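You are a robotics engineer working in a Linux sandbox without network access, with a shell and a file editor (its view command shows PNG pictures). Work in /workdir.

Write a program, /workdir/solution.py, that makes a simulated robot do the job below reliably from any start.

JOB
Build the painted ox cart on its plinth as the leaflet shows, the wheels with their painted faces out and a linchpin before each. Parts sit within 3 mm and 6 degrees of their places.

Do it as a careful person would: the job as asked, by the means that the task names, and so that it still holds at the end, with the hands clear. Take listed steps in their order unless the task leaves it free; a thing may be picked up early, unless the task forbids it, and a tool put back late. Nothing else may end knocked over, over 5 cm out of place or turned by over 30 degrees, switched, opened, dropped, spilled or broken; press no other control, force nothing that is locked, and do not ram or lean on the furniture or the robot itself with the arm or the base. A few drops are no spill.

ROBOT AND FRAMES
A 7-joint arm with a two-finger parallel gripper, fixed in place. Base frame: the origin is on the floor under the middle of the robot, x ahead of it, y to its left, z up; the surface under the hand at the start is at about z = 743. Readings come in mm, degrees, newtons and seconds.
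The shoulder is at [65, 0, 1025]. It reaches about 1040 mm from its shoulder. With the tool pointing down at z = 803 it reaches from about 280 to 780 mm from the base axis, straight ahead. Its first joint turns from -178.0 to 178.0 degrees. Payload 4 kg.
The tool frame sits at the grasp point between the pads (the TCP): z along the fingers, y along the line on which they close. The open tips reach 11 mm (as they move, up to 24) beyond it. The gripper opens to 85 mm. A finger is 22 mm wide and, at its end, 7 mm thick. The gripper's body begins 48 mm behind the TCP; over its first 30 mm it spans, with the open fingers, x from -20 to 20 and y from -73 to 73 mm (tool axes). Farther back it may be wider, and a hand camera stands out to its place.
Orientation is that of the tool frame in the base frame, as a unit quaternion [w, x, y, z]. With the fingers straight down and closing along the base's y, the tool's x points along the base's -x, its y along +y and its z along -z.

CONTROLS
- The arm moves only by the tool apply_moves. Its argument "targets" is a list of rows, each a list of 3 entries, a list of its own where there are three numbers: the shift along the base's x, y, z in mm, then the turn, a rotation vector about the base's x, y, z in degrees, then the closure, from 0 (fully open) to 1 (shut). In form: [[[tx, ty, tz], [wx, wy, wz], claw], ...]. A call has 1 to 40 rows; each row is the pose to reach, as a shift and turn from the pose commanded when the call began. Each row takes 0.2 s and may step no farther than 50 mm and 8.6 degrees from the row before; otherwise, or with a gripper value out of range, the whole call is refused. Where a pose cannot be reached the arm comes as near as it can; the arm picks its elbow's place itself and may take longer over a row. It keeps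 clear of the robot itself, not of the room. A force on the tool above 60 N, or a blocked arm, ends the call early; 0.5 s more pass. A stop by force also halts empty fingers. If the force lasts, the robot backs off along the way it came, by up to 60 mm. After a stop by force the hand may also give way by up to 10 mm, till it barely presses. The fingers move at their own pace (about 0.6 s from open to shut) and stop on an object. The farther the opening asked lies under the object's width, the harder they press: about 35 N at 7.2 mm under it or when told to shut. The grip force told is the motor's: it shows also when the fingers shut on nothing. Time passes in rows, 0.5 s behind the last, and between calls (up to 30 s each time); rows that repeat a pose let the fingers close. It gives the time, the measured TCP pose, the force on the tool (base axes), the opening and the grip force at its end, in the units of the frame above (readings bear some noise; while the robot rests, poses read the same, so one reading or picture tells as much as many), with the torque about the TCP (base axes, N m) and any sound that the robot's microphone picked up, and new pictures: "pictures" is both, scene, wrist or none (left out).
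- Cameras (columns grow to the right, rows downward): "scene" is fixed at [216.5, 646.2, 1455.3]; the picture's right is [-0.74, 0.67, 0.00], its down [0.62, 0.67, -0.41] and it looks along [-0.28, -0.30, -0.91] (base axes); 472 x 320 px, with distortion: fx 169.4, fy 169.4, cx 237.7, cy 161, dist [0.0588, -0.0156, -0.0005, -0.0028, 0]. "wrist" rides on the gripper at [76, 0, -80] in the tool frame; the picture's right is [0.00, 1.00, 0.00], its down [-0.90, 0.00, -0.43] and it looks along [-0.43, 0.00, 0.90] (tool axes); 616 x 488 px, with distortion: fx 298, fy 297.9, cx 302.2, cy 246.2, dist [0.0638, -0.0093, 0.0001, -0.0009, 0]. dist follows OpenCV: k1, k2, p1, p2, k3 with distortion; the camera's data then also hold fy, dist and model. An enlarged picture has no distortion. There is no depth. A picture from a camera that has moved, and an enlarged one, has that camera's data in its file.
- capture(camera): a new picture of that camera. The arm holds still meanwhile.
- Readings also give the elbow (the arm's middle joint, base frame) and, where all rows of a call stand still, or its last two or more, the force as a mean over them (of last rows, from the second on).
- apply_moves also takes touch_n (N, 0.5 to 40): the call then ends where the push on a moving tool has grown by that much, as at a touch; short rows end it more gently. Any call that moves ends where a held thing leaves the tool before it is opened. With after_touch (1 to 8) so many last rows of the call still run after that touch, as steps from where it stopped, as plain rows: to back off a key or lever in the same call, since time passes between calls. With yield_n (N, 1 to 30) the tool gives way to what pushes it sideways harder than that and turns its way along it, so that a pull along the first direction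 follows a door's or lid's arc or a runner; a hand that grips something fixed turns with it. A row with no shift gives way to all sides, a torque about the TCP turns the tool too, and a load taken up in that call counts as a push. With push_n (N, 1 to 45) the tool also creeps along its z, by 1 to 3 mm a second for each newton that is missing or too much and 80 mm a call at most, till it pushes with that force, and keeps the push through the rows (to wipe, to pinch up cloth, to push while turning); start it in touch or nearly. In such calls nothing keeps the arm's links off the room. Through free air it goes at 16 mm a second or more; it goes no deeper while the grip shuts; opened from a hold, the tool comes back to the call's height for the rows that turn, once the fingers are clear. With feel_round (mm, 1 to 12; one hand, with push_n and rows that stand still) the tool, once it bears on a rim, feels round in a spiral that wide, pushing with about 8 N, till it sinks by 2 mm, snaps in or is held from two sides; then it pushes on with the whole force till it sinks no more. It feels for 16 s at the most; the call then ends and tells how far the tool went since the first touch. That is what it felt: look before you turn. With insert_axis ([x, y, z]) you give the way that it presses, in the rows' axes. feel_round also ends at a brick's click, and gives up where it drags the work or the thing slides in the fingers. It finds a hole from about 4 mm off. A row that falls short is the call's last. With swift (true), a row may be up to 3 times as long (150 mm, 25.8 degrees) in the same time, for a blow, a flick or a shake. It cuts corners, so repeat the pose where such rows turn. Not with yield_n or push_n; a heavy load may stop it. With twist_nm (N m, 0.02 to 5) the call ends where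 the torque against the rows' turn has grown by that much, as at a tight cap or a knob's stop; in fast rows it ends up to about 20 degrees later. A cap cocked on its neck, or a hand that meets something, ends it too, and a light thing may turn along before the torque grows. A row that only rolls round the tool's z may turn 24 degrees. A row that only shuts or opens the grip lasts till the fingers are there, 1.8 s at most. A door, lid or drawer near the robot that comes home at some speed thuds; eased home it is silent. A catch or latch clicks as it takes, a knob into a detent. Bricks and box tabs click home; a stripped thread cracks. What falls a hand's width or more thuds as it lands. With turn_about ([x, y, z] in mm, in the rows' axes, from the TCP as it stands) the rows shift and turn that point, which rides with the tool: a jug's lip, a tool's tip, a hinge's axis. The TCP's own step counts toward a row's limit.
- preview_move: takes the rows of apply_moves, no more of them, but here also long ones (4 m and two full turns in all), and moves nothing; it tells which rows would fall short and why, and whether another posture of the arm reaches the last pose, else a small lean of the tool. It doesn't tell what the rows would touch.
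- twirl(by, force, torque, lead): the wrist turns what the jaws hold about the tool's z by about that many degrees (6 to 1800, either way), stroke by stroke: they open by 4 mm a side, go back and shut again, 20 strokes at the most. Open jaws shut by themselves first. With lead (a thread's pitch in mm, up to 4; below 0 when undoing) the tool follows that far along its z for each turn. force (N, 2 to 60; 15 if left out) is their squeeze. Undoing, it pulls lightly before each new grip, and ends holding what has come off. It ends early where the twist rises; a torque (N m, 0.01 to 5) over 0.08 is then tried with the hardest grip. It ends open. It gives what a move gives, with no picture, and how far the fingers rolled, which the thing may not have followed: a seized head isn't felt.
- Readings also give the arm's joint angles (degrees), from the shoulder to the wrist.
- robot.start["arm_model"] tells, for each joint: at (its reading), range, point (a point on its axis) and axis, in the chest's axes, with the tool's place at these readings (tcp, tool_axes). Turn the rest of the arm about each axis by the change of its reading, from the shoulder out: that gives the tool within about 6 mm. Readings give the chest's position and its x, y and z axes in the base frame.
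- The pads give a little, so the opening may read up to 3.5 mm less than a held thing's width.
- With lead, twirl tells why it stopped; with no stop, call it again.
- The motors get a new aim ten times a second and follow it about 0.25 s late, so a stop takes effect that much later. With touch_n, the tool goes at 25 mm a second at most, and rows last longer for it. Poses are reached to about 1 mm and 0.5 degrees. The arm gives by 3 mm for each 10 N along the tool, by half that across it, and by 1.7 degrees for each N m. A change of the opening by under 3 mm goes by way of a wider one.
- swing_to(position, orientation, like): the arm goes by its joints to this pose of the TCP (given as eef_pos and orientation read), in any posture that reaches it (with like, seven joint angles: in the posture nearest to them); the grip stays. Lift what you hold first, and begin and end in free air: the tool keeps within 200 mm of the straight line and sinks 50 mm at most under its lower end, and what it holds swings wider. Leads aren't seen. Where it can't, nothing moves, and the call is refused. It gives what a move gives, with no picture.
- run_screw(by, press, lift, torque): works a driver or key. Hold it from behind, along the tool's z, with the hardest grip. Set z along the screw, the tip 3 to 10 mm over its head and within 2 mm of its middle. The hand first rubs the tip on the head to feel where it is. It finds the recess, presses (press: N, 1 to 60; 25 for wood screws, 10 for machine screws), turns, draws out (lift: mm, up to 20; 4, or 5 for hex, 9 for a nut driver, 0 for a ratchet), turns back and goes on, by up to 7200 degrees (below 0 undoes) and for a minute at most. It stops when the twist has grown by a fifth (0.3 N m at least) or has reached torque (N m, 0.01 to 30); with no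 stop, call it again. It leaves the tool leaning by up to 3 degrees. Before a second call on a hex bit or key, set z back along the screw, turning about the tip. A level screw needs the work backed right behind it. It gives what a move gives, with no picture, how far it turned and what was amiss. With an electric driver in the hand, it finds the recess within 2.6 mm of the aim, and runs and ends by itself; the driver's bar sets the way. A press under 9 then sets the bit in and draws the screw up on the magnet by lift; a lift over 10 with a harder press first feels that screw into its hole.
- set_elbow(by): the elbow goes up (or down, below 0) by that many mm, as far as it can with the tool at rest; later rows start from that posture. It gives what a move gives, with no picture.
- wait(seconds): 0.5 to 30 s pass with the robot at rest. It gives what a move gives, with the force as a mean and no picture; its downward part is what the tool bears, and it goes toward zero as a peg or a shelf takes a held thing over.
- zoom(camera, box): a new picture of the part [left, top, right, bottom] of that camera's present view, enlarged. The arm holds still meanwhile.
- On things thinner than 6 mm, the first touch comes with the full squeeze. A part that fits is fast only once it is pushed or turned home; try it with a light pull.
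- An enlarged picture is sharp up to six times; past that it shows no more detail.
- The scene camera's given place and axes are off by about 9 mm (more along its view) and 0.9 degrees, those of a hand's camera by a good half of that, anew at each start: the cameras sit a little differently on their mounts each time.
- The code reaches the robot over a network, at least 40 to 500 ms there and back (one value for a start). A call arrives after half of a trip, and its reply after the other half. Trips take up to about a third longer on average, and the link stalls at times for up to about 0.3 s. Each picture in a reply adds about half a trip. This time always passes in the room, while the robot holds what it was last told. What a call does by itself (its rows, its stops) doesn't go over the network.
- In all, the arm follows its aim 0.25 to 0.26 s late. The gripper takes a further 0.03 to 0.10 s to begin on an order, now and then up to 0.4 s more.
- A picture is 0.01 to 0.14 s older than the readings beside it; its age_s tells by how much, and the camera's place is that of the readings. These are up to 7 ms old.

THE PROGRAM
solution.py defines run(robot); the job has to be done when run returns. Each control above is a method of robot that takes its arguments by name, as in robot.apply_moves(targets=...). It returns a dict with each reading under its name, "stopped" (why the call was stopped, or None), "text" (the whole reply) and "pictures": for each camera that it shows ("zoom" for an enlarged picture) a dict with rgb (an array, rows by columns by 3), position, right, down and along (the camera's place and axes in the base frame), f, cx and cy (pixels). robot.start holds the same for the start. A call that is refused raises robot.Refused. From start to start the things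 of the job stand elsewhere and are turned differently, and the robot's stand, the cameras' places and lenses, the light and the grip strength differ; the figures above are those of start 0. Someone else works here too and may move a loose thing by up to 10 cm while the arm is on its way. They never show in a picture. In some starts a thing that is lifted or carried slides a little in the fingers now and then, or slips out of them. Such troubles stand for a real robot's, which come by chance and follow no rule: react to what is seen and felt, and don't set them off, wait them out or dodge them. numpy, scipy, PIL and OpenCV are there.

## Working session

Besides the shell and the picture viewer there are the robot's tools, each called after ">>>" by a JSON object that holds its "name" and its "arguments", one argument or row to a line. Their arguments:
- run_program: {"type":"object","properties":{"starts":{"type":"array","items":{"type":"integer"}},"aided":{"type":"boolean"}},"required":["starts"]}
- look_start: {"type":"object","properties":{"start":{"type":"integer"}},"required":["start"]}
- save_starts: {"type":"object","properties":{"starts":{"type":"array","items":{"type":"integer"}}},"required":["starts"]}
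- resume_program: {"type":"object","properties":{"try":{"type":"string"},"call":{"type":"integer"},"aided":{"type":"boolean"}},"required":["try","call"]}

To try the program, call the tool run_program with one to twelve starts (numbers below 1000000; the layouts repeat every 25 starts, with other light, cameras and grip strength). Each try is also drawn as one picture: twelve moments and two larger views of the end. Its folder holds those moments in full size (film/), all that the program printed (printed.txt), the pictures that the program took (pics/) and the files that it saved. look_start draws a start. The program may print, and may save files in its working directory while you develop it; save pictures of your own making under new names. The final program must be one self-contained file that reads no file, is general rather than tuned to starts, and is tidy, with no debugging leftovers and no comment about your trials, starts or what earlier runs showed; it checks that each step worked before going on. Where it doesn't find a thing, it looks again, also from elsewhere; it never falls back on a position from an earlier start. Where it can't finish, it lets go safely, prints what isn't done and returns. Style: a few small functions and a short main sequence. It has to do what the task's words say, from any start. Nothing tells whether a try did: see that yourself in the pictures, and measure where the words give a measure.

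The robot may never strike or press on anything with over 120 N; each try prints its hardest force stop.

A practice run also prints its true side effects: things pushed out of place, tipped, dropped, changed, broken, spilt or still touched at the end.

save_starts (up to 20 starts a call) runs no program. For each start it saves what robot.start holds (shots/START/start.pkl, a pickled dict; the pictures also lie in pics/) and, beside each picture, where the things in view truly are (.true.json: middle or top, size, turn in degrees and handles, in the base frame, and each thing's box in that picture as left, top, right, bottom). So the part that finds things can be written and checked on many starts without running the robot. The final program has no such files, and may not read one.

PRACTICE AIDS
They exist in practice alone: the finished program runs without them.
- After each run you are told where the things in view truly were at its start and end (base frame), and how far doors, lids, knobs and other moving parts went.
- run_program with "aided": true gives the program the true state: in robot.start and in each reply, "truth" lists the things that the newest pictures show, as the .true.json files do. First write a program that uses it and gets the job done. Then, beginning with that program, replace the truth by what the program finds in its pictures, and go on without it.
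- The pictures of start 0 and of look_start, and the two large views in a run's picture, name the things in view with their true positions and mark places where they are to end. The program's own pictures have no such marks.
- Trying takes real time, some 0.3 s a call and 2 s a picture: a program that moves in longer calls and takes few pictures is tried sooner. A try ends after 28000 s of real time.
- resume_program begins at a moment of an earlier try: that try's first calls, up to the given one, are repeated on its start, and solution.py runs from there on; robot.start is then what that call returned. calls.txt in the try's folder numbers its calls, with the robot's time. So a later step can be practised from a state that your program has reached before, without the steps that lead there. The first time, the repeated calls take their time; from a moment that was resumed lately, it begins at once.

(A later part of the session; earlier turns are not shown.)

```bash
cd /workdir && cat src/10_geom.py src/20_shapes.py
```

```text
"""Builds the painted ox cart on its plinth, in the order of the leaflet.

Every thing on the table has a model made of convex solids. The models are found in the wrist
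camera's pictures by colour and fitted to the edges; the same models keep the hand clear of things.
Lengths are in mm, angles in degrees, and poses are 4 x 4 matrices.
"""
import itertools
from functools import cached_property, lru_cache, partial

import cv2
import numpy as np
from scipy.spatial import ConvexHull, cKDTree
from scipy.spatial.transform import Rotation


# ---------------------------------------------------------------- poses

def pose(x=0.0, y=0.0, z=0.0, rx=0.0, ry=0.0, rz=0.0):
    out = np.eye(4)
    out[:3, :3] = Rotation.from_euler("xyz", [rx, ry, rz], degrees=True).as_matrix()
    out[:3, 3] = x, y, z
    return out


def pose_of(position, axes):
    out = np.eye(4)
    out[:3, :3], out[:3, 3] = Rotation.from_matrix(axes).as_matrix(), position
    return out


def motion(shift=(0, 0, 0), turn=(0, 0, 0), about=(0, 0, 0)):
    """A turn (rotation vector) about a point, then a shift."""
    out = np.eye(4)
    out[:3, :3] = cv2.Rodrigues(np.radians(turn))[0]
    out[:3, 3] = np.add(shift, about) - out[:3, :3] @ about
    return out


def inv(m):
    return np.linalg.inv(m)


def put(m, points):
    return np.asarray(points, float) @ m[:3, :3].T + m[:3, 3]


def turn_between(a, b):
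    """The rotation vector, in base axes, that turns pose a into pose b."""
    return Rotation.from_matrix(b[:3, :3] @ a[:3, :3].T).as_rotvec(degrees=True)


def raised(tool, by):
    return motion([0, 0, by]) @ tool


def part_way(a, b, share):
    return motion((b - a)[:3, 3] * share, turn_between(a, b) * share, a[:3, 3]) @ a


def between(a, b, count):
    return [part_way(a, b, share) for share in np.linspace(0, 1, count)]


def length(v):
    return np.linalg.norm(v, axis=-1)


def unit(v):
    return v / np.maximum(length(v), 1e-9)[..., None]


def heading(v):
    return np.degrees(np.arctan2(v[1], v[0]))


def wrap(angle):
    return (angle + 180) % 360 - 180


# ---------------------------------------------------------------- models

PAINTS = dict(table=(92, 125, 122), brown=(95, 58, 46), wood=(185, 133, 100), red=(188, 60, 52),
              green=(58, 112, 73), orange=(182, 85, 40), rack=(165, 85, 38), sack=(170, 135, 90),
              yellow=(220, 170, 50), brass=(135, 100, 35), blue=(39, 53, 90), tyre=(61, 55, 56),
              hole=(35, 18, 14), white=(185, 172, 170), hand=(35, 35, 38), motley=(150, 120, 90))
PAINT = {name: i for i, name in enumerate(PAINTS)}


class Shape:
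    """A union of convex solids, each given as (paint, corner points)."""

    def __init__(self, *solids):
        planes, edges, self.faces = [], [], []
        for paint, corners in solids:
            hull = ConvexHull(corners)
            planes.append(np.unique(hull.equations.round(5), axis=0))
            normal = hull.equations[:, :3]
            self.faces += zip(hull.points[hull.simplices], normal, itertools.repeat(PAINT[paint]))
            for i, side in np.argwhere(hull.neighbors > np.arange(len(normal))[:, None]):
                j = hull.neighbors[i, side]
                if normal[i] @ normal[j] < 0.9999 and paint != "motley":
                    a, b = hull.points[np.delete(hull.simplices[i], side)]
                    count = int(length(b - a) / 1.5) + 1
                    along = a + (np.arange(count)[:, None] + 0.5) / count * (b - a)
                    edges.append(np.c_[along, np.tile(np.r_[unit(b - a), normal[i], normal[j], PAINT[paint]],
                                                      (count, 1))])
        self.planes = np.vstack(planes)
        self.first = np.cumsum([0] + [len(p) for p in planes[:-1]])
        self.paints = np.array([PAINT[paint] for paint, _ in solids])
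        edges = np.vstack(edges)
        self.points, self.along, self.normal_a, self.normal_b = np.split(edges[:, :12], 4, axis=1)
        self.edge_paints = edges[:, 12].astype(int)
        self.corners = np.vstack([corners for _, corners in solids])
        self.low, self.high = self.corners.min(0), self.corners.max(0)
        self.middle, self.radius = (self.low + self.high) / 2, length(self.high - self.low) / 2
        self.sparse = self.points[np.unique(self.points // 5, axis=0, return_index=True)[1]]

    def hit(self, origins, rays):
        """How far along each ray the shape is met (inf if not), and the paint there."""
        gap = -(origins @ self.planes[:, :3].T + self.planes[:, 3])
        rate = rays @ self.planes[:, :3].T + 1e-9
        reach = gap / rate
        enter = np.maximum.reduceat(np.where(rate < 0, reach, -np.inf), self.first, axis=1)
        leave = np.minimum.reduceat(np.where(rate > 0, reach, np.inf), self.first, axis=1)
        enter[(enter > leave) | (enter < 0)] = np.inf
        return enter.min(1), self.paints[enter.argmin(1)]

    def heights(self, points):
        """How far each point is from the shape (below 0 inside)."""
        return np.maximum.reduceat(points @ self.planes[:, :3].T + self.planes[:, 3], self.first, axis=1).min(1)

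    def distance(self, points, limit):
        """The least distance of these points from the shape, up to limit."""
        near = ((points > self.low - limit) & (points < self.high + limit)).all(1)
        return self.heights(points[near]).min(initial=limit)

    @cached_property
    def skin(self):
        """Points strewn evenly over the outside, about the middle: their places, normals and paints."""
        triangles, normals, paints = map(np.array, zip(*self.faces))
        area = length(np.cross(triangles[:, 1] - triangles[:, 0], triangles[:, 2] - triangles[:, 0]))
        face = np.searchsorted(np.cumsum(area) / area.sum(), (np.arange(6000) + 0.5) / 6000)
        points = np.einsum("ij,ijk->ik", np.random.default_rng(0).dirichlet([1, 1, 1], 6000), triangles[face])
        outer = np.flatnonzero(self.heights(points + 0.02 * normals[face]) > 0)
        outer = outer[np.linspace(0, len(outer) - 1, 240).astype(int)]
        return np.float32(points[outer] - self.middle), np.float32(normals[face[outer]]), paints[face[outer]]


def box(xs, ys, zs):
    return np.array(list(itertools.product(xs, ys, zs)), float)


def bar(x, y, zs, at=(0, 0)):
    return box((at[0] - x, at[0] + x), (at[1] - y, at[1] + y), zs)


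def rod(profile, at=pose(), sides=20):
    """A solid of revolution about z from (z, radius) pairs."""
    angle = (np.arange(sides) + 0.5) * 2 * np.pi / sides
    return put(at, [(r * np.cos(a), r * np.sin(a), z) for z, r in profile for a in angle])


def plate(outline, half):
    """An outline in x and z, drawn out to both sides along y."""
    return np.array([(x, y, z) for x, z in outline for y in (-half, half)], float)


def mirrored(*solids):
    return [(paint, corners * [side, 1, 1]) for paint, corners in solids for side in (1, -1)]


def hole(radius, *at, **turn):
    return "hole", rod([(-0.05, radius), (0.05, radius)], pose(*at, **turn))


def slot(x, y, z, at=(0, 0)):
    return "hole", bar(x, y, (z - 0.05, z + 0.05), at)


def peg(x, y, foot, top):
    return "wood", rod([(foot, 3), (top - 3, 3), (top, 1.5)], pose(x, y))


def board(half, flowers):
    arch = [((half - 6) * t, 50 + 11.5 * np.cos(t * np.pi / 2)) for t in np.linspace(-1, 1, 13)]
    stripes = [(paint, bar(half, 2.5, zs)) for paint, zs in (("blue", (0, 4)), ("white", (4, 8)), ("orange", (8, 50)))]
    return Shape(*stripes, ("orange", plate(arch, 2.5)),
                 *[("motley", rod([(-2.55, r), (2.55, r)], pose(x, 0, 30.5, rx=90), 10)) for x, r in flowers])


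FOUR = [(1, 1), (1, -1), (-1, 1), (-1, -1)]
SHAPES = {
    # The plinth's frame is the cart's: on the table under the axle, x along the axle, y to the rear.
    "plinth": Shape(("brown", box((-87.2, 87.2), (-234.2, 79.2), (4, 18))), ("brown", bar(40, 10, (0, 67))),
                    ("brown", bar(8, 8, (0, 87), (0, -210))),
                    peg(-30, 0, 67, 113), peg(30, 0, 67, 113), peg(0, -210, 87, 123)),
    "axle": Shape(("green", bar(58, 10, (0, 20))),
                  *mirrored(("green", box((8.6, 58), (-10, 10), (0, 34))), hole(3.5, 30, 0, 34),
                            ("wood", rod([(58, 6.5), (93, 6.5), (96, 4.5)], pose(z=10, ry=90))),
                            hole(2.8, 84, 0, 16.45))),
    "pole": Shape(("red", bar(8, 147.5, (0, 14))), hole(3.5, 0, -127.5, 14), hole(3.5, 0, -127.5, 0)),
    "bed": Shape(("orange", bar(56, 80, (0, 16))), *mirrored(hole(3.5, 30, 0, 16)),
                 *[slot(5, 5, 16, (45 * i, 69 * j)) for i, j in FOUR],
                 *[("sack", np.vstack([bar(20 - a, 24.5 - b, zs, (0, y)) for a, b, zs in
                                       ((0, 5, (16, 45)), (5, 0, (16, 45)), (5, 5, (16, 50)))]))
                   for y in (-25, 25)]),
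    # The wheel's x is its axis, from the plain face to the painted one.
    "wheel": Shape(("tyre", rod([(0, 55), (12, 55)], pose(ry=90), 48)),
                   ("orange", rod([(-0.05, 53.7), (12.05, 53.7)], pose(ry=90), 48)),
                   ("motley", rod([(12, 50), (12.1, 50)], pose(ry=90))),
                   ("blue", rod([(12, 14), (18, 12)], pose(ry=90))),
                   ("blue", rod([(-0.1, 8), (0, 8)], pose(ry=90)))),
    "linchpin": Shape(("yellow", rod([(0, 5.9), (18.5, 5.9), (20, 4.7)])),
                      ("brass", rod([(-17.7, 0.9), (-15.5, 2.1), (0, 2.1)]))),
    "stake": Shape(("blue", bar(4.5, 4.5, (0, 60))), ("wood", bar(4.5, 4.5, (-14, 0))),
                   ("yellow", rod([(60, 2.5), (63, 4.4), (69, 1.6)], sides=10)),
                   *[("blue", np.vstack([bar(3, 3, (0, 55), (6 * i, 6 * j)), bar(1.4, 1.4, (59,), (6 * i, 6 * j))]))
                     for i, j in FOUR]),
    "long board": board(63.6, [(0, 19), (39, 12), (-39, 12)]),
    "short board": board(39.8, [(0, 19)]),
    "yoke": Shape(("yellow", bar(8.6, 8, (6, 22))), hole(3.5, 0, 0, 22), *mirrored(
        ("yellow", plate([(8.6, 0), (20, 0), (25, 8), (25, 23), (8.6, 22)], 8)),
        ("yellow", plate([(25, 8), (42, 12), (42, 24.2), (25, 23)], 8)),
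        ("yellow", plate([(42, 12), (57, 8), (57, 21), (42, 24.2)], 8)),
        ("yellow", plate([(57, 8), (62, 0), (72, 0), (73.8, 14), (72, 18), (57, 21)], 8)))),
    "wheel rest": Shape(("rack", bar(29.5, 54.5, (0, 24))), slot(7, 40, 24)),
    "stake rack": Shape(("rack", bar(72, 48, (0, 25))), hole(3.3, 48, 24, 25), hole(3.3, 48, -24, 25),
                        *[slot(6, 6, 25, (24 * i - 24, 24 * j)) for i, j in FOUR]),
    "board rack": Shape(("rack", bar(78, 85, (0, 17))), *[slot(67.3, 3.3, 17, (0, y)) for y in (-66, -22, 22, 66)]),
    "tin": Shape(("red", rod([(0, 37.5), (34, 37.5)], sides=32))),
    "leaflet": Shape(("white", plate([(0, 0), (150, 0), (150, 258)], 211))),
    "mast": Shape(("hand", rod([(740, 35), (1600, 35)], pose(-60, 155), 8))),
}

# What stands together on the table at the start, the one at the bottom first.
WHEEL_IN_REST = [("wheel rest", pose()), ("wheel", pose(-6, 0, 61))]
BOARD_SLOTS = [("short board" if y < 0 else "long board", pose(0, y, 5)) for y in (-66, -22, 22, 66)]
STAKE_SOCKETS = [("stake", pose(24 * i - 24, 24 * j, 25)) for i, j in FOUR]
KITS = [[("plinth", pose())], [("axle", pose())], [("pole", pose())], [("bed", pose())], [("yoke", pose())],
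        [("board rack", pose()), *BOARD_SLOTS], [("stake rack", pose()), *STAKE_SOCKETS],
        WHEEL_IN_REST, WHEEL_IN_REST, [("tin", pose())], [("leaflet", pose())]]
SMALL_KITS = [[("linchpin", pose(z=5.9, ry=90))]] * 2


def tip_reach(width):
    """How far the finger tips reach beyond the TCP at this opening."""
    return np.sqrt(57 ** 2 - (width / 2 - 5.5) ** 2) - 32.7


@lru_cache(None)
def hand_shape(width):
    """The gripper, and with some margin its camera and the wrist, in the tool's frame."""
    y, tip = width / 2, tip_reach(width)
    finger = [box((-11, 11), (y, y + 7.5), (tip - 38, tip)), box((-10, 10), (y + 7, y + 13), (tip - 44, tip - 6)),
              np.vstack([box((-19, 19), (y, y + 12), (tip - 43,)), box((-19, 19), (6, 22), (-82,))]),
              np.vstack([box((-14, 14), (y + 3, y + 14), (tip - 38,)), box((-14, 14), (y + 28,), (tip - 48,)),
                         box((-14, 14), (20, 61 + width / 7), (-64 - width / 5, -75 - width / 5))])]
    body = [bar(20, 20, (-105, -48)), bar(20, 43, (-105, -66)), rod([(-240, 43), (-98, 43)], sides=10),
            rod([(-360, 60), (-250, 60), (-230, 43)], sides=10), box((-60, -30), (-26, 26), (-126, -79)),
            box((30, 81), (-52, 52), (-168, -133)), box((30, 70), (-12, 12), (-130, -100)),
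            plate([(56, -91), (87, -76), (103, -107), (71, -122)], 19)]
    return Shape(*[("hand", c * [1, side, 1]) for c in finger for side in (1, -1)], *[("hand", c) for c in body])


class Thing:
    def __init__(self, name, at, shape=None):
        self.name, self.pose, self.shape = name, at, shape or SHAPES[name]

    @property
    def middle(self):
        return put(self.pose, self.shape.middle)


def clearance(a, others, limit=12.0):
    """The gap between a thing and the nearest of the others, up to limit."""
    for b in others:
        if length(a.middle - b.middle) < a.shape.radius + b.shape.radius + limit:
            a_in_b = inv(b.pose) @ a.pose
            limit = min(b.shape.distance(put(a_in_b, a.shape.sparse), limit),
                        a.shape.distance(put(inv(a_in_b), b.shape.sparse), limit))
    return limit


def lowest(things):
    return min(put(thing.pose, thing.shape.corners)[:, 2].min() for thing in things)


def highest(things):
    return max(put(thing.pose, thing.shape.corners)[:, 2].max() for thing in things)
```

```bash
cd /workdir && cat src/30_vision.py src/37_locate.py
```

```text
# ---------------------------------------------------------------- seeing

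def tint(rgb):
    """Two measures of hue and a weak one of brightness, which shading changes little."""
    total = rgb.sum(-1) + 30
    return np.stack([(rgb[..., 0] - rgb[..., 1]) / total, (rgb[..., 2] - rgb[..., 1]) / total,
                     0.1 * np.log(total)], -1)


TINTS = tint(np.array(list(PAINTS.values()), np.float32))


class Lens:
    """What is learnt about the wrist camera: its true place against the reported one, and its colour cast."""

    def __init__(self):
        self.mount, self.gains = np.eye(4), np.ones(3, np.float32)

    def balance(self, views):
        """Sets the gains so that the table has its known colour."""
        rgb = np.vstack([view.rgb[::4, ::4].reshape(-1, 3) for view in views])
        table = rgb[length(tint(rgb) - TINTS[PAINT["table"]]) < 0.08]
        self.gains = np.float32(PAINTS["table"] / np.median(table, axis=0))


class View:
    """A picture without distortion, with the things that ride with the camera and block its sight."""

    def __init__(self, picture, lens, riders=()):
        self.lens, self.riders = lens, list(riders)
        self.focal = np.array([picture["f"], picture.get("fy", picture["f"])])
        self.centre = np.array([picture["cx"], picture["cy"]])
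        self.reported = pose_of(picture["position"], np.c_[picture["right"], picture["down"], picture["along"]])
        self.rgb = np.ascontiguousarray(picture["rgb"]).astype(np.float32)
        self.size = np.array(self.rgb.shape[1::-1])
        if "dist" in picture:
            matrix, bend = np.r_[np.c_[np.diag(self.focal), self.centre], [[0, 0, 1]]], np.array(picture["dist"], float)
            plain = cv2.getOptimalNewCameraMatrix(matrix, bend, self.size.tolist(), 0)[0]
            self.rgb = cv2.undistort(self.rgb, matrix, bend, None, plain)
            self.focal, self.centre = plain.diagonal()[:2], plain[:2, 2]

    @property
    def pose(self):
        return self.reported @ self.lens.mount

    @cached_property
    def free(self):
        """A mask, at a quarter of the size, of where no rider blocks the sight."""
        pixels = np.mgrid[0:self.size[0]:4, 0:self.size[1]:4].T
        depth, _ = cast(self.riders, self.pose[:3, 3], self.rays(pixels.reshape(-1, 2)))
        return cv2.erode(np.isinf(depth).reshape(pixels.shape[:2]).astype(np.float32), np.ones((7, 7)))

    def project(self, points):
        local = put(inv(self.pose), points)
        return local[..., :2] / np.maximum(local[..., 2:], 1.0) * self.focal + self.centre

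    def rays(self, pixels):
        return unit(np.c_[(pixels - self.centre) / self.focal, np.ones(len(pixels))]) @ self.pose[:3, :3].T

    def shows(self, pixels, margin=2):
        return ((pixels > margin) & (pixels < self.size - 1 - margin)).all(-1)

    def colours(self, pixels):
        return cv2.remap(self.rgb, pixels.astype(np.float32), None, cv2.INTER_LINEAR,
                         borderMode=cv2.BORDER_REPLICATE) * self.lens.gains


def cast(things, origin, rays):
    """For rays from a point: the distance to the first thing met, and its paint."""
    depth, paint = np.full(len(rays), np.inf), np.full(len(rays), PAINT["table"])
    for thing in things:
        to_middle = thing.middle - origin
        near = np.flatnonzero(to_middle @ to_middle - (rays @ to_middle) ** 2 < thing.shape.radius ** 2)
        if len(near):
            reach, met = thing.shape.hit(put(inv(thing.pose), origin), rays[near] @ thing.pose[:3, :3])
            first = reach < depth[near]
            depth[near[first]], paint[near[first]] = reach[first], met[first]
    return depth, paint


def outline(thing, view, scene):
    """Visible points of a thing's outline, their outward directions in the picture, and the paints on both sides."""
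    shape, eye = thing.shape, view.pose[:3, 3]
    sight = shape.points - put(inv(thing.pose), eye)
    rim = np.flatnonzero((sight * shape.normal_a).sum(1) * (sight * shape.normal_b).sum(1) < 0)
    pixels = view.project(put(thing.pose, shape.points[rim]))
    rim, pixels = rim[view.shows(pixels, 4)], pixels[view.shows(pixels, 4)]
    spaced = np.unique(np.c_[pixels // 4, shape.edge_paints[rim]], axis=0, return_index=True)[1]
    rim, pixels = rim[spaced], pixels[spaced]
    points = shape.points[rim]
    normals = unit(view.project(put(thing.pose, points + 0.1 * shape.along[rim])) - pixels)[:, ::-1] * [1, -1]
    back = np.abs((sight[rim] * shape.normal_a[rim]).sum(1, keepdims=True)) * shape.normal_b[rim]
    back += np.abs((sight[rim] * shape.normal_b[rim]).sum(1, keepdims=True)) * shape.normal_a[rim]
    normals *= np.sign(((view.project(put(thing.pose, points + 0.1 * unit(back))) - pixels) * normals).sum(1))[:, None]
    scene = [thing] + [t for t in [*scene, *view.riders] if t is not thing]
    distance = length(sight[rim])
    ahead, _ = cast(scene, eye, view.rays(pixels + 0.05 * normals))
    behind, outer = cast(scene, eye, view.rays(pixels + 1.5 * normals))
    _, inner = cast(scene, eye, view.rays(pixels - 1.5 * normals))
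    keep = (ahead > distance - 0.7) & (inner == shape.edge_paints[rim]) & (outer != PAINT["hand"])
    keep &= (outer != inner) | (behind > distance + 8)
    return points[keep], normals[keep], inner[keep], outer[keep]


def match_edges(view, pixels, normals, inner, outer, span):
    """Looks along each normal for an edge between the expected paints; gives its offset and a weight."""
    steps = np.arange(-span - 3, span + 3.1, 0.5)
    line = pixels[:, None] + steps[:, None] * normals[:, None]
    rgb = sum(view.colours(line + k * normals[:, None, ::-1] * [1, -1]) for k in (-1, 0, 1)) / 3
    emphasis = np.where(inner[:, None, None] == PAINT["hole"], [0.2, 0.2, 1.3], 1.0)
    tints = tint(rgb) * emphasis
    inside, outside = (tints[:, :-10] + tints[:, 2:-8]) / 2, (tints[:, 8:-2] + tints[:, 10:]) / 2
    change = rgb[:, 7:-3] - rgb[:, 3:-7]
    strength = length(change - 0.6 * change.mean(-1, keepdims=True))
    own, expected = TINTS[inner][:, None] * emphasis, (TINTS[inner] - TINTS[outer])[:, None] * emphasis
    size = length(expected) + 0.02
    as_expected = np.clip(((inside - outside) * expected).sum(-1) / size ** 2, 0, 0.6) / 0.6
    leaves_own = np.clip((length(outside - own) - length(inside - own)) / 0.15, 0, 1)
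    score = np.maximum(as_expected, 0.7 * leaves_own) + 0.3 * (inner == outer)[:, None]
    score *= strength / (strength + 8) / (1 + (length(inside - own) / 0.2) ** 4)
    score *= 1 - 0.25 * (steps[5:-5] / span) ** 2
    before, here, after = strength[:, :-2], strength[:, 1:-1], strength[:, 2:]
    score = score[:, 1:-1] * ((here >= before) & (here > after))
    best = np.arange(len(pixels)), score.argmax(1)
    before, here, after = before[best], here[best], after[best]
    offset = steps[6:-6][best[1]] + np.clip(0.25 * (before - after) / (before - 2 * here + after - 1e-6), -0.5, 0.5)
    return offset, np.where(score[best] > 0.12, score[best], 0)


class Body:
    """Things that move as one in a fit. play is how far they may shift and turn along the axes of frame."""

    def __init__(self, things, play, frame=None):
        self.things, self.play = things, np.array(play, float)
        self.frame = motion(things[0].middle) if frame is None else frame
        self.moved, self.quality, self.seen = np.zeros(6), 0.0, 0

    def move(self, step):
        change = self.frame @ motion(step[:3], step[3:]) @ inv(self.frame)
        self.moved += step
        for thing in self.things:
            thing.pose = change @ thing.pose


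def edge_terms(body, view, scene, slack):
    """For each outline point: its sort, its miss in pixels, its weight, and how body and camera change the miss."""
    parts = [(thing, *outline(thing, view, scene)) for thing in body.things]
    points = np.vstack([put(thing.pose, local) for thing, local, *_ in parts])
    if len(points) < 5:
        return np.zeros(0, int), np.zeros(0), np.zeros(0), np.zeros((0, 6)), np.zeros((0, 6))
    normals, inner, outer = (np.concatenate([part[i] for part in parts]) for i in (2, 3, 4))
    local = put(inv(view.pose), points)
    span = np.clip(round(slack * view.focal[0] / np.median(local[:, 2])), 2, 45)
    offset, weight = match_edges(view, view.project(points), normals, inner, outer, span)
    pull = normals * view.focal / local[:, 2:]
    pull = np.c_[pull, -(pull * local[:, :2]).sum(1) / local[:, 2]]
    in_frame = pull @ view.pose[:3, :3].T @ body.frame[:3, :3]
    lever = put(inv(body.frame), points)
    sorts = 4 * inner + np.int32(np.round(heading(normals.T) / 90) % 4)
    return (sorts, offset, weight, np.c_[in_frame, np.radians(np.cross(lever, in_frame))],
            -np.c_[pull, np.radians(np.cross(local, pull))])


def fit(bodies, views, scene, slacks=(6, 3, 1.5, 0.7), mount_play=0.0):
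    """Moves the bodies (and, given play, the camera on its mount) till their outlines lie on the pictures' edges.

    Each slack is how far, in mm, one round looks for the edges. A body's quality is the share of its outline found;
    edges of a rare sort, by paint and direction, count for more.
    """
    play = np.concatenate([body.play for body in bodies] + [mount_play * np.array([5, 5, 5, 0.6, 0.6, 0.6])])
    lens, mount_moved = views[0].lens, np.zeros(6)
    for slack in slacks:
        sorts, misses, weights, rows, owners, scales = [], [], [], [], [], []
        for (i, body), view in itertools.product(enumerate(bodies), views):
            sort, miss, weight, by_body, by_mount = edge_terms(body, view, scene, slack)
            row = np.zeros((len(miss), len(play)))
            row[:, 6 * i:6 * i + 6], row[:, -6:] = by_body, by_mount
            sorts.append(sort), misses.append(miss), rows.append(row * play), owners.append(np.full(len(miss), i))
            weights.append(weight * min(1.0, 60 / (len(miss) + 1)))
            scales.append(length(by_body[:, :3]))
        sort, miss, weight, owner, scale = map(np.concatenate, (sorts, misses, weights, owners, scales))
        rows = np.vstack(rows)
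        moved = np.concatenate([body.moved for body in bodies] + [mount_moved]) / np.maximum(play, 1e-9)
        step = np.zeros(len(play))
        for share in (1, 0.7, 0.5, 0.35, 0.25, 0.2, 0.15, 0.15):
            trust = weight / (1 + ((miss - rows @ step) / np.maximum(share * slack * scale, 0.7)) ** 2) ** 2
            step = np.linalg.solve(rows.T * trust @ rows + np.eye(len(play)), rows.T @ (trust * miss) - moved)
        found = (weight > 0) & (np.abs(miss - rows @ step) < np.maximum(1.2, 0.5 * scale))
        step *= play
        for i, body in enumerate(bodies):
            body.move(step[6 * i:6 * i + 6])
            body.seen = (owner == i).sum()
            counts, hits = (np.bincount(sort[owner == i], w) for w in (None, found[owner == i]))
            body.quality = (hits / np.sqrt(counts + 4)).sum() / max((counts / np.sqrt(counts + 4)).sum(), 3)
        mount_moved += step[-6:]
        lens.mount = lens.mount @ motion(step[-6:-3], step[-3:])
    return bodies[0].quality


SQUARE_TURNS = Rotation.create_group("O")
TUMBLING = [5, 5, 5, 10, 10, 10]


def table_area(view, bare):
    """A mask of the table in a map, at half the picture's size, of how much each pixel looks like it."""
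    _, labels, stats, _ = cv2.connectedComponentsWithStats(cv2.erode(np.uint8(bare > 0.8), np.ones((5, 5))))
    inside = np.argwhere((labels > 0) & (stats[labels, cv2.CC_STAT_AREA] > 150))[:, ::-1]
    area = np.zeros(bare.shape, np.uint8)
    if len(inside):
        cv2.fillConvexPoly(area, cv2.convexHull(np.int32(inside)), 1)
    return cv2.dilate(area, np.ones((21, 21))) > 0


class Evidence:
    """For each paint and pixel of a picture: how much better that paint explains it than the known things do."""

    def __init__(self, view, known, table):
        pixels = np.mgrid[0:view.size[0]:2, 0:view.size[1]:2].T
        self.view, self.eye, tints = view, np.float32(view.pose[:3, 3]), tint(view.colours(pixels))
        depth, explained = expectation(view, known)
        drop = -view.rays(pixels.reshape(-1, 2))[:, 2].reshape(depth.shape)
        to_table = (self.eye[2] - table) / np.maximum(drop, 0.01)
        bare = resemblance(tints, PAINT["table"])
        explained = np.maximum(np.maximum(explained, bare), 0.6 * (~table_area(view, bare) & (depth > to_table)))
        free = cv2.remap(view.free, np.float32(pixels / 4), None, cv2.INTER_LINEAR)
        self.depth = np.float32(np.minimum(depth, to_table))
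        self.gains = np.float32([free * np.log((resemblance(tints, paint) + 0.08) / (explained + 0.08))
                                 for paint in PAINT.values()])

    def at(self, points, paints):
        """The gain of these paints at these points; none where they are hidden."""
        pixels = self.view.project(points)
        column, row = np.moveaxis(np.int32(np.clip(pixels / 2 + 0.5, 0, self.view.size // 2 - 1)), -1, 0)
        seen = self.view.shows(pixels) & (self.depth[row, column] > length(points - self.eye) - 8)
        return seen * self.gains[paints, row, column]


def support(shape, middles, turns, evidence, every=1):
    """How much the pictures speak for a shape at each of many poses."""
    points, normals, paints = (one[::every] for one in shape.skin)
    axes = np.float32(np.swapaxes(turns, 1, 2))
    points, normals = points @ axes + np.float32(middles[:, None]), normals @ axes
    return sum((np.maximum(np.einsum("ijk,ijk->ij", normals, unit(one.eye - points)), 0)
                * one.at(points, paints)).mean(1) for one in evidence)


def first_guesses(shape, evidence, table, rng, count):
    """Poses that have some point of the shape where the pictures show its paint and nothing known explains it."""
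    points, _, paints = shape.skin
    own, spots = rng.integers(len(points), size=(len(evidence), 60000)), []
    for one in evidence:
        pixels = rng.uniform(0, one.view.size - 1, (60000, 2))
        reach = one.depth[tuple(np.int32(pixels / 2).T[::-1])] - rng.exponential(25, 60000)
        spots.append(one.eye + one.view.rays(pixels) * reach[:, None])
    own, spots = own.ravel(), np.vstack(spots)
    merit = sum(one.at(spots, paints[own]) for one in evidence) + rng.gumbel(size=len(own)) * 0.7
    best = np.argsort(-merit * (spots[:, 2] > table))[:count]
    square = Rotation.from_rotvec(rng.uniform(0, 7, (count, 1)) * [0, 0, 1]) * SQUARE_TURNS[rng.integers(24, size=count)]
    turns = (Rotation.from_rotvec(rng.normal(size=(count, 3)) * rng.choice([0.02, 0.6], (count, 1))) * square)
    return spots[best] - turns.apply(points[own[best]]), turns.as_matrix()


def climb(shape, middles, turns, evidence, table, rng, scales, every):
    """Nudges many poses at random by these scales in turn, and keeps each nudge that the pictures favour."""
    hull = shape.corners[ConvexHull(shape.corners).vertices] - shape.middle
    scores = np.full(len(middles), -np.inf)
    for scale in (0, *scales):
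        nudge = rng.normal(size=(len(middles), 6)) * scale * (rng.random((len(middles), 6)) < 0.5)
        new_turns = turns @ Rotation.from_rotvec(nudge[:, 3:] / length(np.cross(np.eye(3), shape.high - shape.middle))
                                                 ).as_matrix()
        new_middles = middles + nudge[:, :3]
        new_middles[:, 2] = np.maximum(new_middles[:, 2], table - (new_turns[:, 2] @ hull.T).min(1))
        new_scores = support(shape, new_middles, new_turns, evidence, every)
        better = new_scores > scores
        middles[better], turns[better], scores[better] = new_middles[better], new_turns[better], new_scores[better]
    order = np.argsort(-scores)
    return middles[order], turns[order], scores[order]


def distinct(shape, middles, turns, count):
    """The first so many poses that differ from each other by some mm at least."""
    marks, chosen = box(*zip(shape.low - shape.middle, shape.high - shape.middle)) @ np.swapaxes(turns, 1, 2), []
    marks += middles[:, None]
    for i in range(len(marks)):
        if len(chosen) < count and (length(marks[chosen] - marks[i]).max(1) > 10).all():
            chosen.append(i)
    return [pose_of(middles[i] - turns[i] @ shape.middle, turns[i]) for i in chosen]


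def rolled_up(name, at):
    """The same pose, but that a round part is rolled about its axis to a set side up."""
    up = at[2, :3]
    rolls = {"wheel": pose(rx=heading([up[2], -up[1]])), "linchpin": pose(rz=heading(-up))}
    return at @ rolls.get(name, pose())


def laid_flat(name, at, table, within):
    """The nearest pose with one of a part's axes upright, and on the table if it is within so far of it."""
    part = Thing(name, rolled_up(name, at))
    k = np.abs(part.pose[2, :3]).argmax()
    axis = part.pose[:3, k] * np.sign(part.pose[2, k])
    turn = unit(np.cross(axis, [0, 0, 1])) * np.degrees(np.arccos(min(axis[2], 1)))
    part.pose = motion(turn=turn, about=part.middle) @ part.pose
    sink = table - lowest([part])
    return raised(part.pose, sink) if sink > -within else part.pose


def flips(shape):
    """The square turns about a shape's middle after which it fills about the same box."""
    half = shape.high - shape.middle
    return [motion(turn=turn.as_rotvec(degrees=True), about=shape.middle) for turn in SQUARE_TURNS
            if np.abs(turn.apply(half)) @ unit(half) > 0.9 * shape.radius]


def likely_poses(shape, evidence, table, hints):
    """Some poses that the colours speak for, the best first, and how much they speak for that one."""
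    rng, size = np.random.default_rng(len(evidence)), shape.radius ** 0.5
    middles, turns = first_guesses(shape, evidence, table, rng, 1500)
    middles, turns, _ = climb(shape, middles, turns, evidence, table, rng, [1.5 * size] * 12, 3)
    middles, turns, _ = climb(shape, middles[:300], turns[:300], evidence, table, rng, np.linspace(size, 2, 40), 2)
    poses = np.array([at @ flip for at in distinct(shape, middles, turns, 8) for flip in flips(shape)] + hints)
    middles, turns, scores = climb(shape, poses[:, :3] @ np.r_[shape.middle, 1], poses[:, :3, :3], evidence, table, rng,
                                   np.geomspace(0.6 * size, 1, 70), 1)
    return distinct(shape, middles, turns, 10), scores[0]


def locate(name, views, known, table, hints):
    """Finds a part however it lies among known things, trying the hinted poses too: gives a rating and its pose."""
    shape, evidence = SHAPES[name], [Evidence(view, known, table) for view in views]
    starts, best_colour = likely_poses(shape, evidence, table, hints)

    def attempt(start, play, bonus):
        part = Thing(name, start)
        quality = fit([Body([part], play)], views, known, (6, 3, 1.5, 1))
        colour = support(shape, part.middle[None], part.pose[None, :3, :3], evidence)[0]
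        share = np.clip(colour / max(best_colour, 0.03 * len(views)), 0.01, 1)
        return quality * share ** 0.5 + bonus, rolled_up(name, part.pose)

    found = sorted((attempt(start, TUMBLING, 0) for start in starts + hints), key=lambda entry: -entry[0])
    for flat in ([laid_flat(name, at, table, 4) for _, at in found[1:6]]
                 + [laid_flat(name, found[0][1] @ flip, table, 9) for flip in flips(shape)]):
        on_table = lowest([Thing(name, flat)]) < table + 0.1
        found.append(attempt(flat, [5, 5, 0 if on_table else 5, 0, 0, 10], 0.04 + 0.06 * on_table))
    return max(found, key=lambda entry: entry[0])
```

```bash
cd /workdir && cat dev/overlay.py dev/resume.py lg.sh dev/gaps.py dev/show.py; ls dev runs
```

```text
# ======== development overlay ========
import pickle, time, os, traceback, warnings
warnings.simplefilter("ignore")
np.set_printoptions(suppress=True, precision=2, linewidth=200)
_LOG = open("log.txt", "w"); _REC = []; _S = dict(n=0, bench=None, calls=0)
def desc(M):
    return '[%.1f %.1f %.1f | %.1f %.1f %.1f]' % (*M[:3, 3], *Rotation.from_matrix(M[:3, :3]).as_euler('xyz', degrees=True))
def _fmt(x):
    if isinstance(x, np.ndarray) and x.shape == (4, 4): return desc(x)
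    if isinstance(x, (float, np.floating)): return '%.2f' % x
    return str(x)
def note(*a):
    b = _S['bench']
    _LOG.write('%6.1f c%-3d %s\n' % (b.arm.reading['time'] if b else 0, _S['calls'], ' '.join(map(_fmt, a)))); _LOG.flush()
_print = print
def print(*a):
    note('PRINT', *a); _print(*a)
_init = Bench.__init__
def _binit(self, robot):
    _init(self, robot); _S['bench'] = self
Bench.__init__ = _binit
_call = Arm.call
def _c(self, control, aim, **k):
    try: r = _call(self, control, aim, **k)
    except self.robot.Refused as e:
        note('   REFUSED', control, str(e)[:150], aim, np.round(k.get('like', []))); raise
    finally: _S['calls'] += 1
    ex = {a: b for a, b in k.items() if a not in ('targets', 'position', 'orientation', 'like')}
    t = k.get('targets')
    note('   .', control[:5], (len(t), np.round(t[-1][0], 1).tolist(), round(t[-1][2], 2)) if t else '', ex or '', self.pose, 'e', (self.pose - aim)[:3, 3].round(1), 'w%.1f' % self.width,
         'F', self.reading.get('ft_force'), (r or '')[:75])
    if (r and 'as much as was asked' not in r) or 'feel_round' in k or 'sound' in self.reading['text'] or 'thud' in self.reading['text']: note('     TEXT', self.reading['text'].replace('\n', ' / ')[:700])
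    return r
Arm.call = _c
_look = Bench.look
def _l(self):
    cap = self.arm.robot.capture; got = {}
    class R:
        def __getattr__(s, n): return getattr(rob, n)
        def capture(s, **k):
            got.update(cap(**k)); return got
    rob = self.arm.robot; self.arm.robot = R()
    try: v = _look(self)
    finally: self.arm.robot = rob; _S['calls'] += 1
    _S['n'] += 1; v.n = _S['n']; v.truth = got.get('truth')
    pic = dict(got['pictures']['wrist']); pic['rgb'] = cv2.imencode('.jpg', pic['rgb'], [1, 97, cv2.IMWRITE_JPEG_SAMPLING_FACTOR, cv2.IMWRITE_JPEG_SAMPLING_FACTOR_444])[1]
    _REC.append(dict(n=v.n, pic=pic, tool=self.arm.pose, width=self.arm.width, truth=v.truth, mount=self.lens.mount, gains=self.lens.gains, call=_S['calls'],
                     groups=[[(t.name, t.pose) for t in g] for g in self.groups], held=self.held and self.held.part.name, in_hand=self.held and self.held.at, anchor=self.held and self.held.anchor, fits=[], doubted=[t.name for t in self.doubted]))
    note('  look', v.n, list(got) if v.n == 1 else '')
    return v
Bench.look = _l
_fit = fit
def fit(bodies, views, scene, *a, **k):
    q = _fit(bodies, views, scene, *a, **k)
    if len(bodies) < 3 and hasattr(views[-1], 'n') and not _S.get('search'):
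        for b in bodies:
            note('     fit', [v.n for v in views], b.things[0].name, len(b.things), 'q', b.quality, 'n', b.seen, b.moved)
            _REC[views[-1].n - 1]['fits'].append(([(t.name, t.pose) for t in b.things], b.quality))
    elif len(bodies) > 3:
        note('mount', views[0].lens.mount, views[0].lens.gains, ' '.join('%s %.2f z%.1f;' % (b.things[0].name, b.quality, b.things[0].pose[2, 3] - TABLE) for b in bodies))
    return q
_search = search
def search(kit, *a, **k):
    _S['search'] = 1; r = _search(kit, *a, **k); _S['search'] = 0; note('   search', kit[0][0], r[0], r[1][0].pose if r[1] else ''); return r
TN = {'yoke': 'ox yoke', 'stake': 'grooved stake', 'long board': 'long cart board', 'short board': 'short cart board', 'wheel': 'cart wheel', 'axle': 'cart axle', 'pole': 'cart pole', 'linchpin': 'linchpin', 'bed': 'cart bed'}
def terr(v, thing):
    t = getattr(v, 'truth', None)
    if not t: return ''
    c = [x for x in (t['things'] if isinstance(t, dict) else t) if x['name'] == TN.get(thing.name)]
    if not c: return 'T?'
    x = min(c, key=lambda x: length(thing.middle - x['centre'])); return 'Terr %s tilt %d' % ((thing.middle - x['centre']).round(1), x['tilt'])
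_locate = locate
def locate(name, views, *a):
    _S['search'] = 1; t0 = time.process_time(); r = _locate(name, views, *a); _S['search'] = 0
    _REC[views[-1].n - 1]['fits'].append(([(name, r[1])], r[0]))
    note('locate', name, [v.n for v in views], r[0], r[1], terr(views[-1], Thing(name, r[1])), 't%.0f' % (time.process_time() - t0)); return r
_track = Held.track
def _t(self, view, *a):
    _S['search'] = 1; _track(self, view, *a); _S['search'] = 0
    _REC[view.n - 1]['fits'].append(([(self.part.name, view.riders[1].pose)], 1))
    note('  held', view.n, self.part.name, self.slid.round(1), terr(view, view.riders[1]))
Held.track = _t
_run = run
def run(robot):
    t0 = time.process_time()
    try: _run(robot)
    except Exception:
        note(traceback.format_exc()); _print(traceback.format_exc()[-400:])
    finally:
        note('cpu', time.process_time() - t0); pickle.dump(_REC, open('rec.pkl', 'wb'))
import glob
def restore(robot, run, call, closure=1.0):
    R = pickle.load(open(sorted(glob.glob(f'/workdir/runs/{run}*'))[0] + '/rec.pkl', 'rb'))
    r = next((r for r in R if r['call'] > call), R[-1])
    b = Bench(robot); b.groups = [[Thing(*t) for t in g] for g in r['groups']]; b.lens.mount = r['mount']; b.lens.gains = r['gains']
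    b.arm.closure = closure; _S['calls'] = call
    if r['held']: b.held = Held(Thing(r['held'], r['tool'] @ r['in_hand']), r['anchor'], round(r['width']), GRIPPED)
    b.area = ConvexHull(np.vstack([put(P, SHAPES[n].corners)[:, :2] for g in next(x for x in R if len(x['groups']) > 8)['groups'] for n, P in g])).equations
    return b
#!/bin/bash
# brief log of a run folder
d=$(ls -d /workdir/runs/$1* | head -1); grep -v "search\| \. \|look\|  fit" $d/log.txt | cut -c1-${2:-200}
import sys,glob,re,collections
D=collections.defaultdict(list)
for d in sorted(glob.glob(f'/workdir/runs/{sys.argv[1]}*')):
    name=None; s=d.split('start')[1]; cur=None
    for l in open(d+'/log.txt'):
        m=re.search(r' plan (.*?) \d+\.\d+ \[',l)
        if m: name=m.group(1); cur=[s]; D[name].append(cur)
        m=re.search(r' gap (\S+) (\S+) (\[.*?\])',l)
        if m: cur.append('g %s>%s %s'%m.groups())
        m=re.search(r' confirm (\S+) (\[.*?\])',l)
        if m: cur.append('C %s %s'%m.groups())
        if 'Setback' in l: cur is not None and cur.append(l.split('Setback:')[1].strip())
for n in sys.argv[2:]:
    print('==',n)
    for c in D[n]: print(' ',' ; '.join(c)[:330])
from util import *
R=loadrec(sys.argv[1]); ims=[]; raw='raw' in sys.argv
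for n in map(int,sys.argv[2].split(',')):
    r=R[n-1]; b=bench_at(r); v=view_at(r,b); th=b.things
    for things,q in r['fits']:
        for name,P in things:
            c=[t for t in th+v.riders if t.name==name]
            if c: min(c,key=lambda t:length((t.pose-P)[:3,3])).pose=P
    im=draw(v,[] if raw else [t for t in th+v.riders[1:] if t.name!='leaflet'],th,int(sys.argv[4]) if len(sys.argv)>4 else 1)
    cv2.putText(im,str(n),(5,20),0,.7,(255,255,0),2); ims.append(im)
mont(ims,'../tmp/a.png',int(sys.argv[3]) if len(sys.argv)>3 else 3)
dev:
b1.py
b2.py
cal1.py
crop.py
data.py
dr.py
e_drop.py
e_slip.py
eng.py
g1.py
g2.py
g3.py
gaps.py
h1.py
h2.py
inh.py
l1.py
m2.py
m3.py
map.py
n1.py
overlay.py
p1.py
p2.py
p3.py
p4.py
q1.py
q2.py
rect.py
rect2.py
resume.py
s2.pkl
show.py
shows.py
skip.py
sv.py
t1.py
t2.py
t3.py
t4.py
t5.py
t6.py
t7.py
t8.py
t9.py
tri.py
util.py
v1.py
v2.py
v3.py
w1.py
w2.py
x1.pkl
x2.py

runs:
002_start1
004_start6
005_start6
006_start2
007_start2
008_start2
009_start2
010_start0
010_start1
010_start4
010_start7
011_start1
011_start12
011_start15
011_start17
011_start7
011_start8
012_start1
012_start15
013_start1
013_start7
013_start8
014_start15
015_start15
016_start15
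017_start15
018_start2
018_start3
018_start5
018_start7
019_start7
020_start1
020_start7
021_start1
021_start10
021_start11
021_start14
021_start15
021_start19
021_start2
021_start22
021_start4
021_start6
021_start7
021_start9
022_start10
022_start11
022_start14
022_start16
022_start19
022_start22
022_start6
022_start9
023_start0
023_start1
023_start12
023_start13
023_start15
023_start16
023_start17
023_start2
023_start3
023_start4
023_start5
023_start8
```

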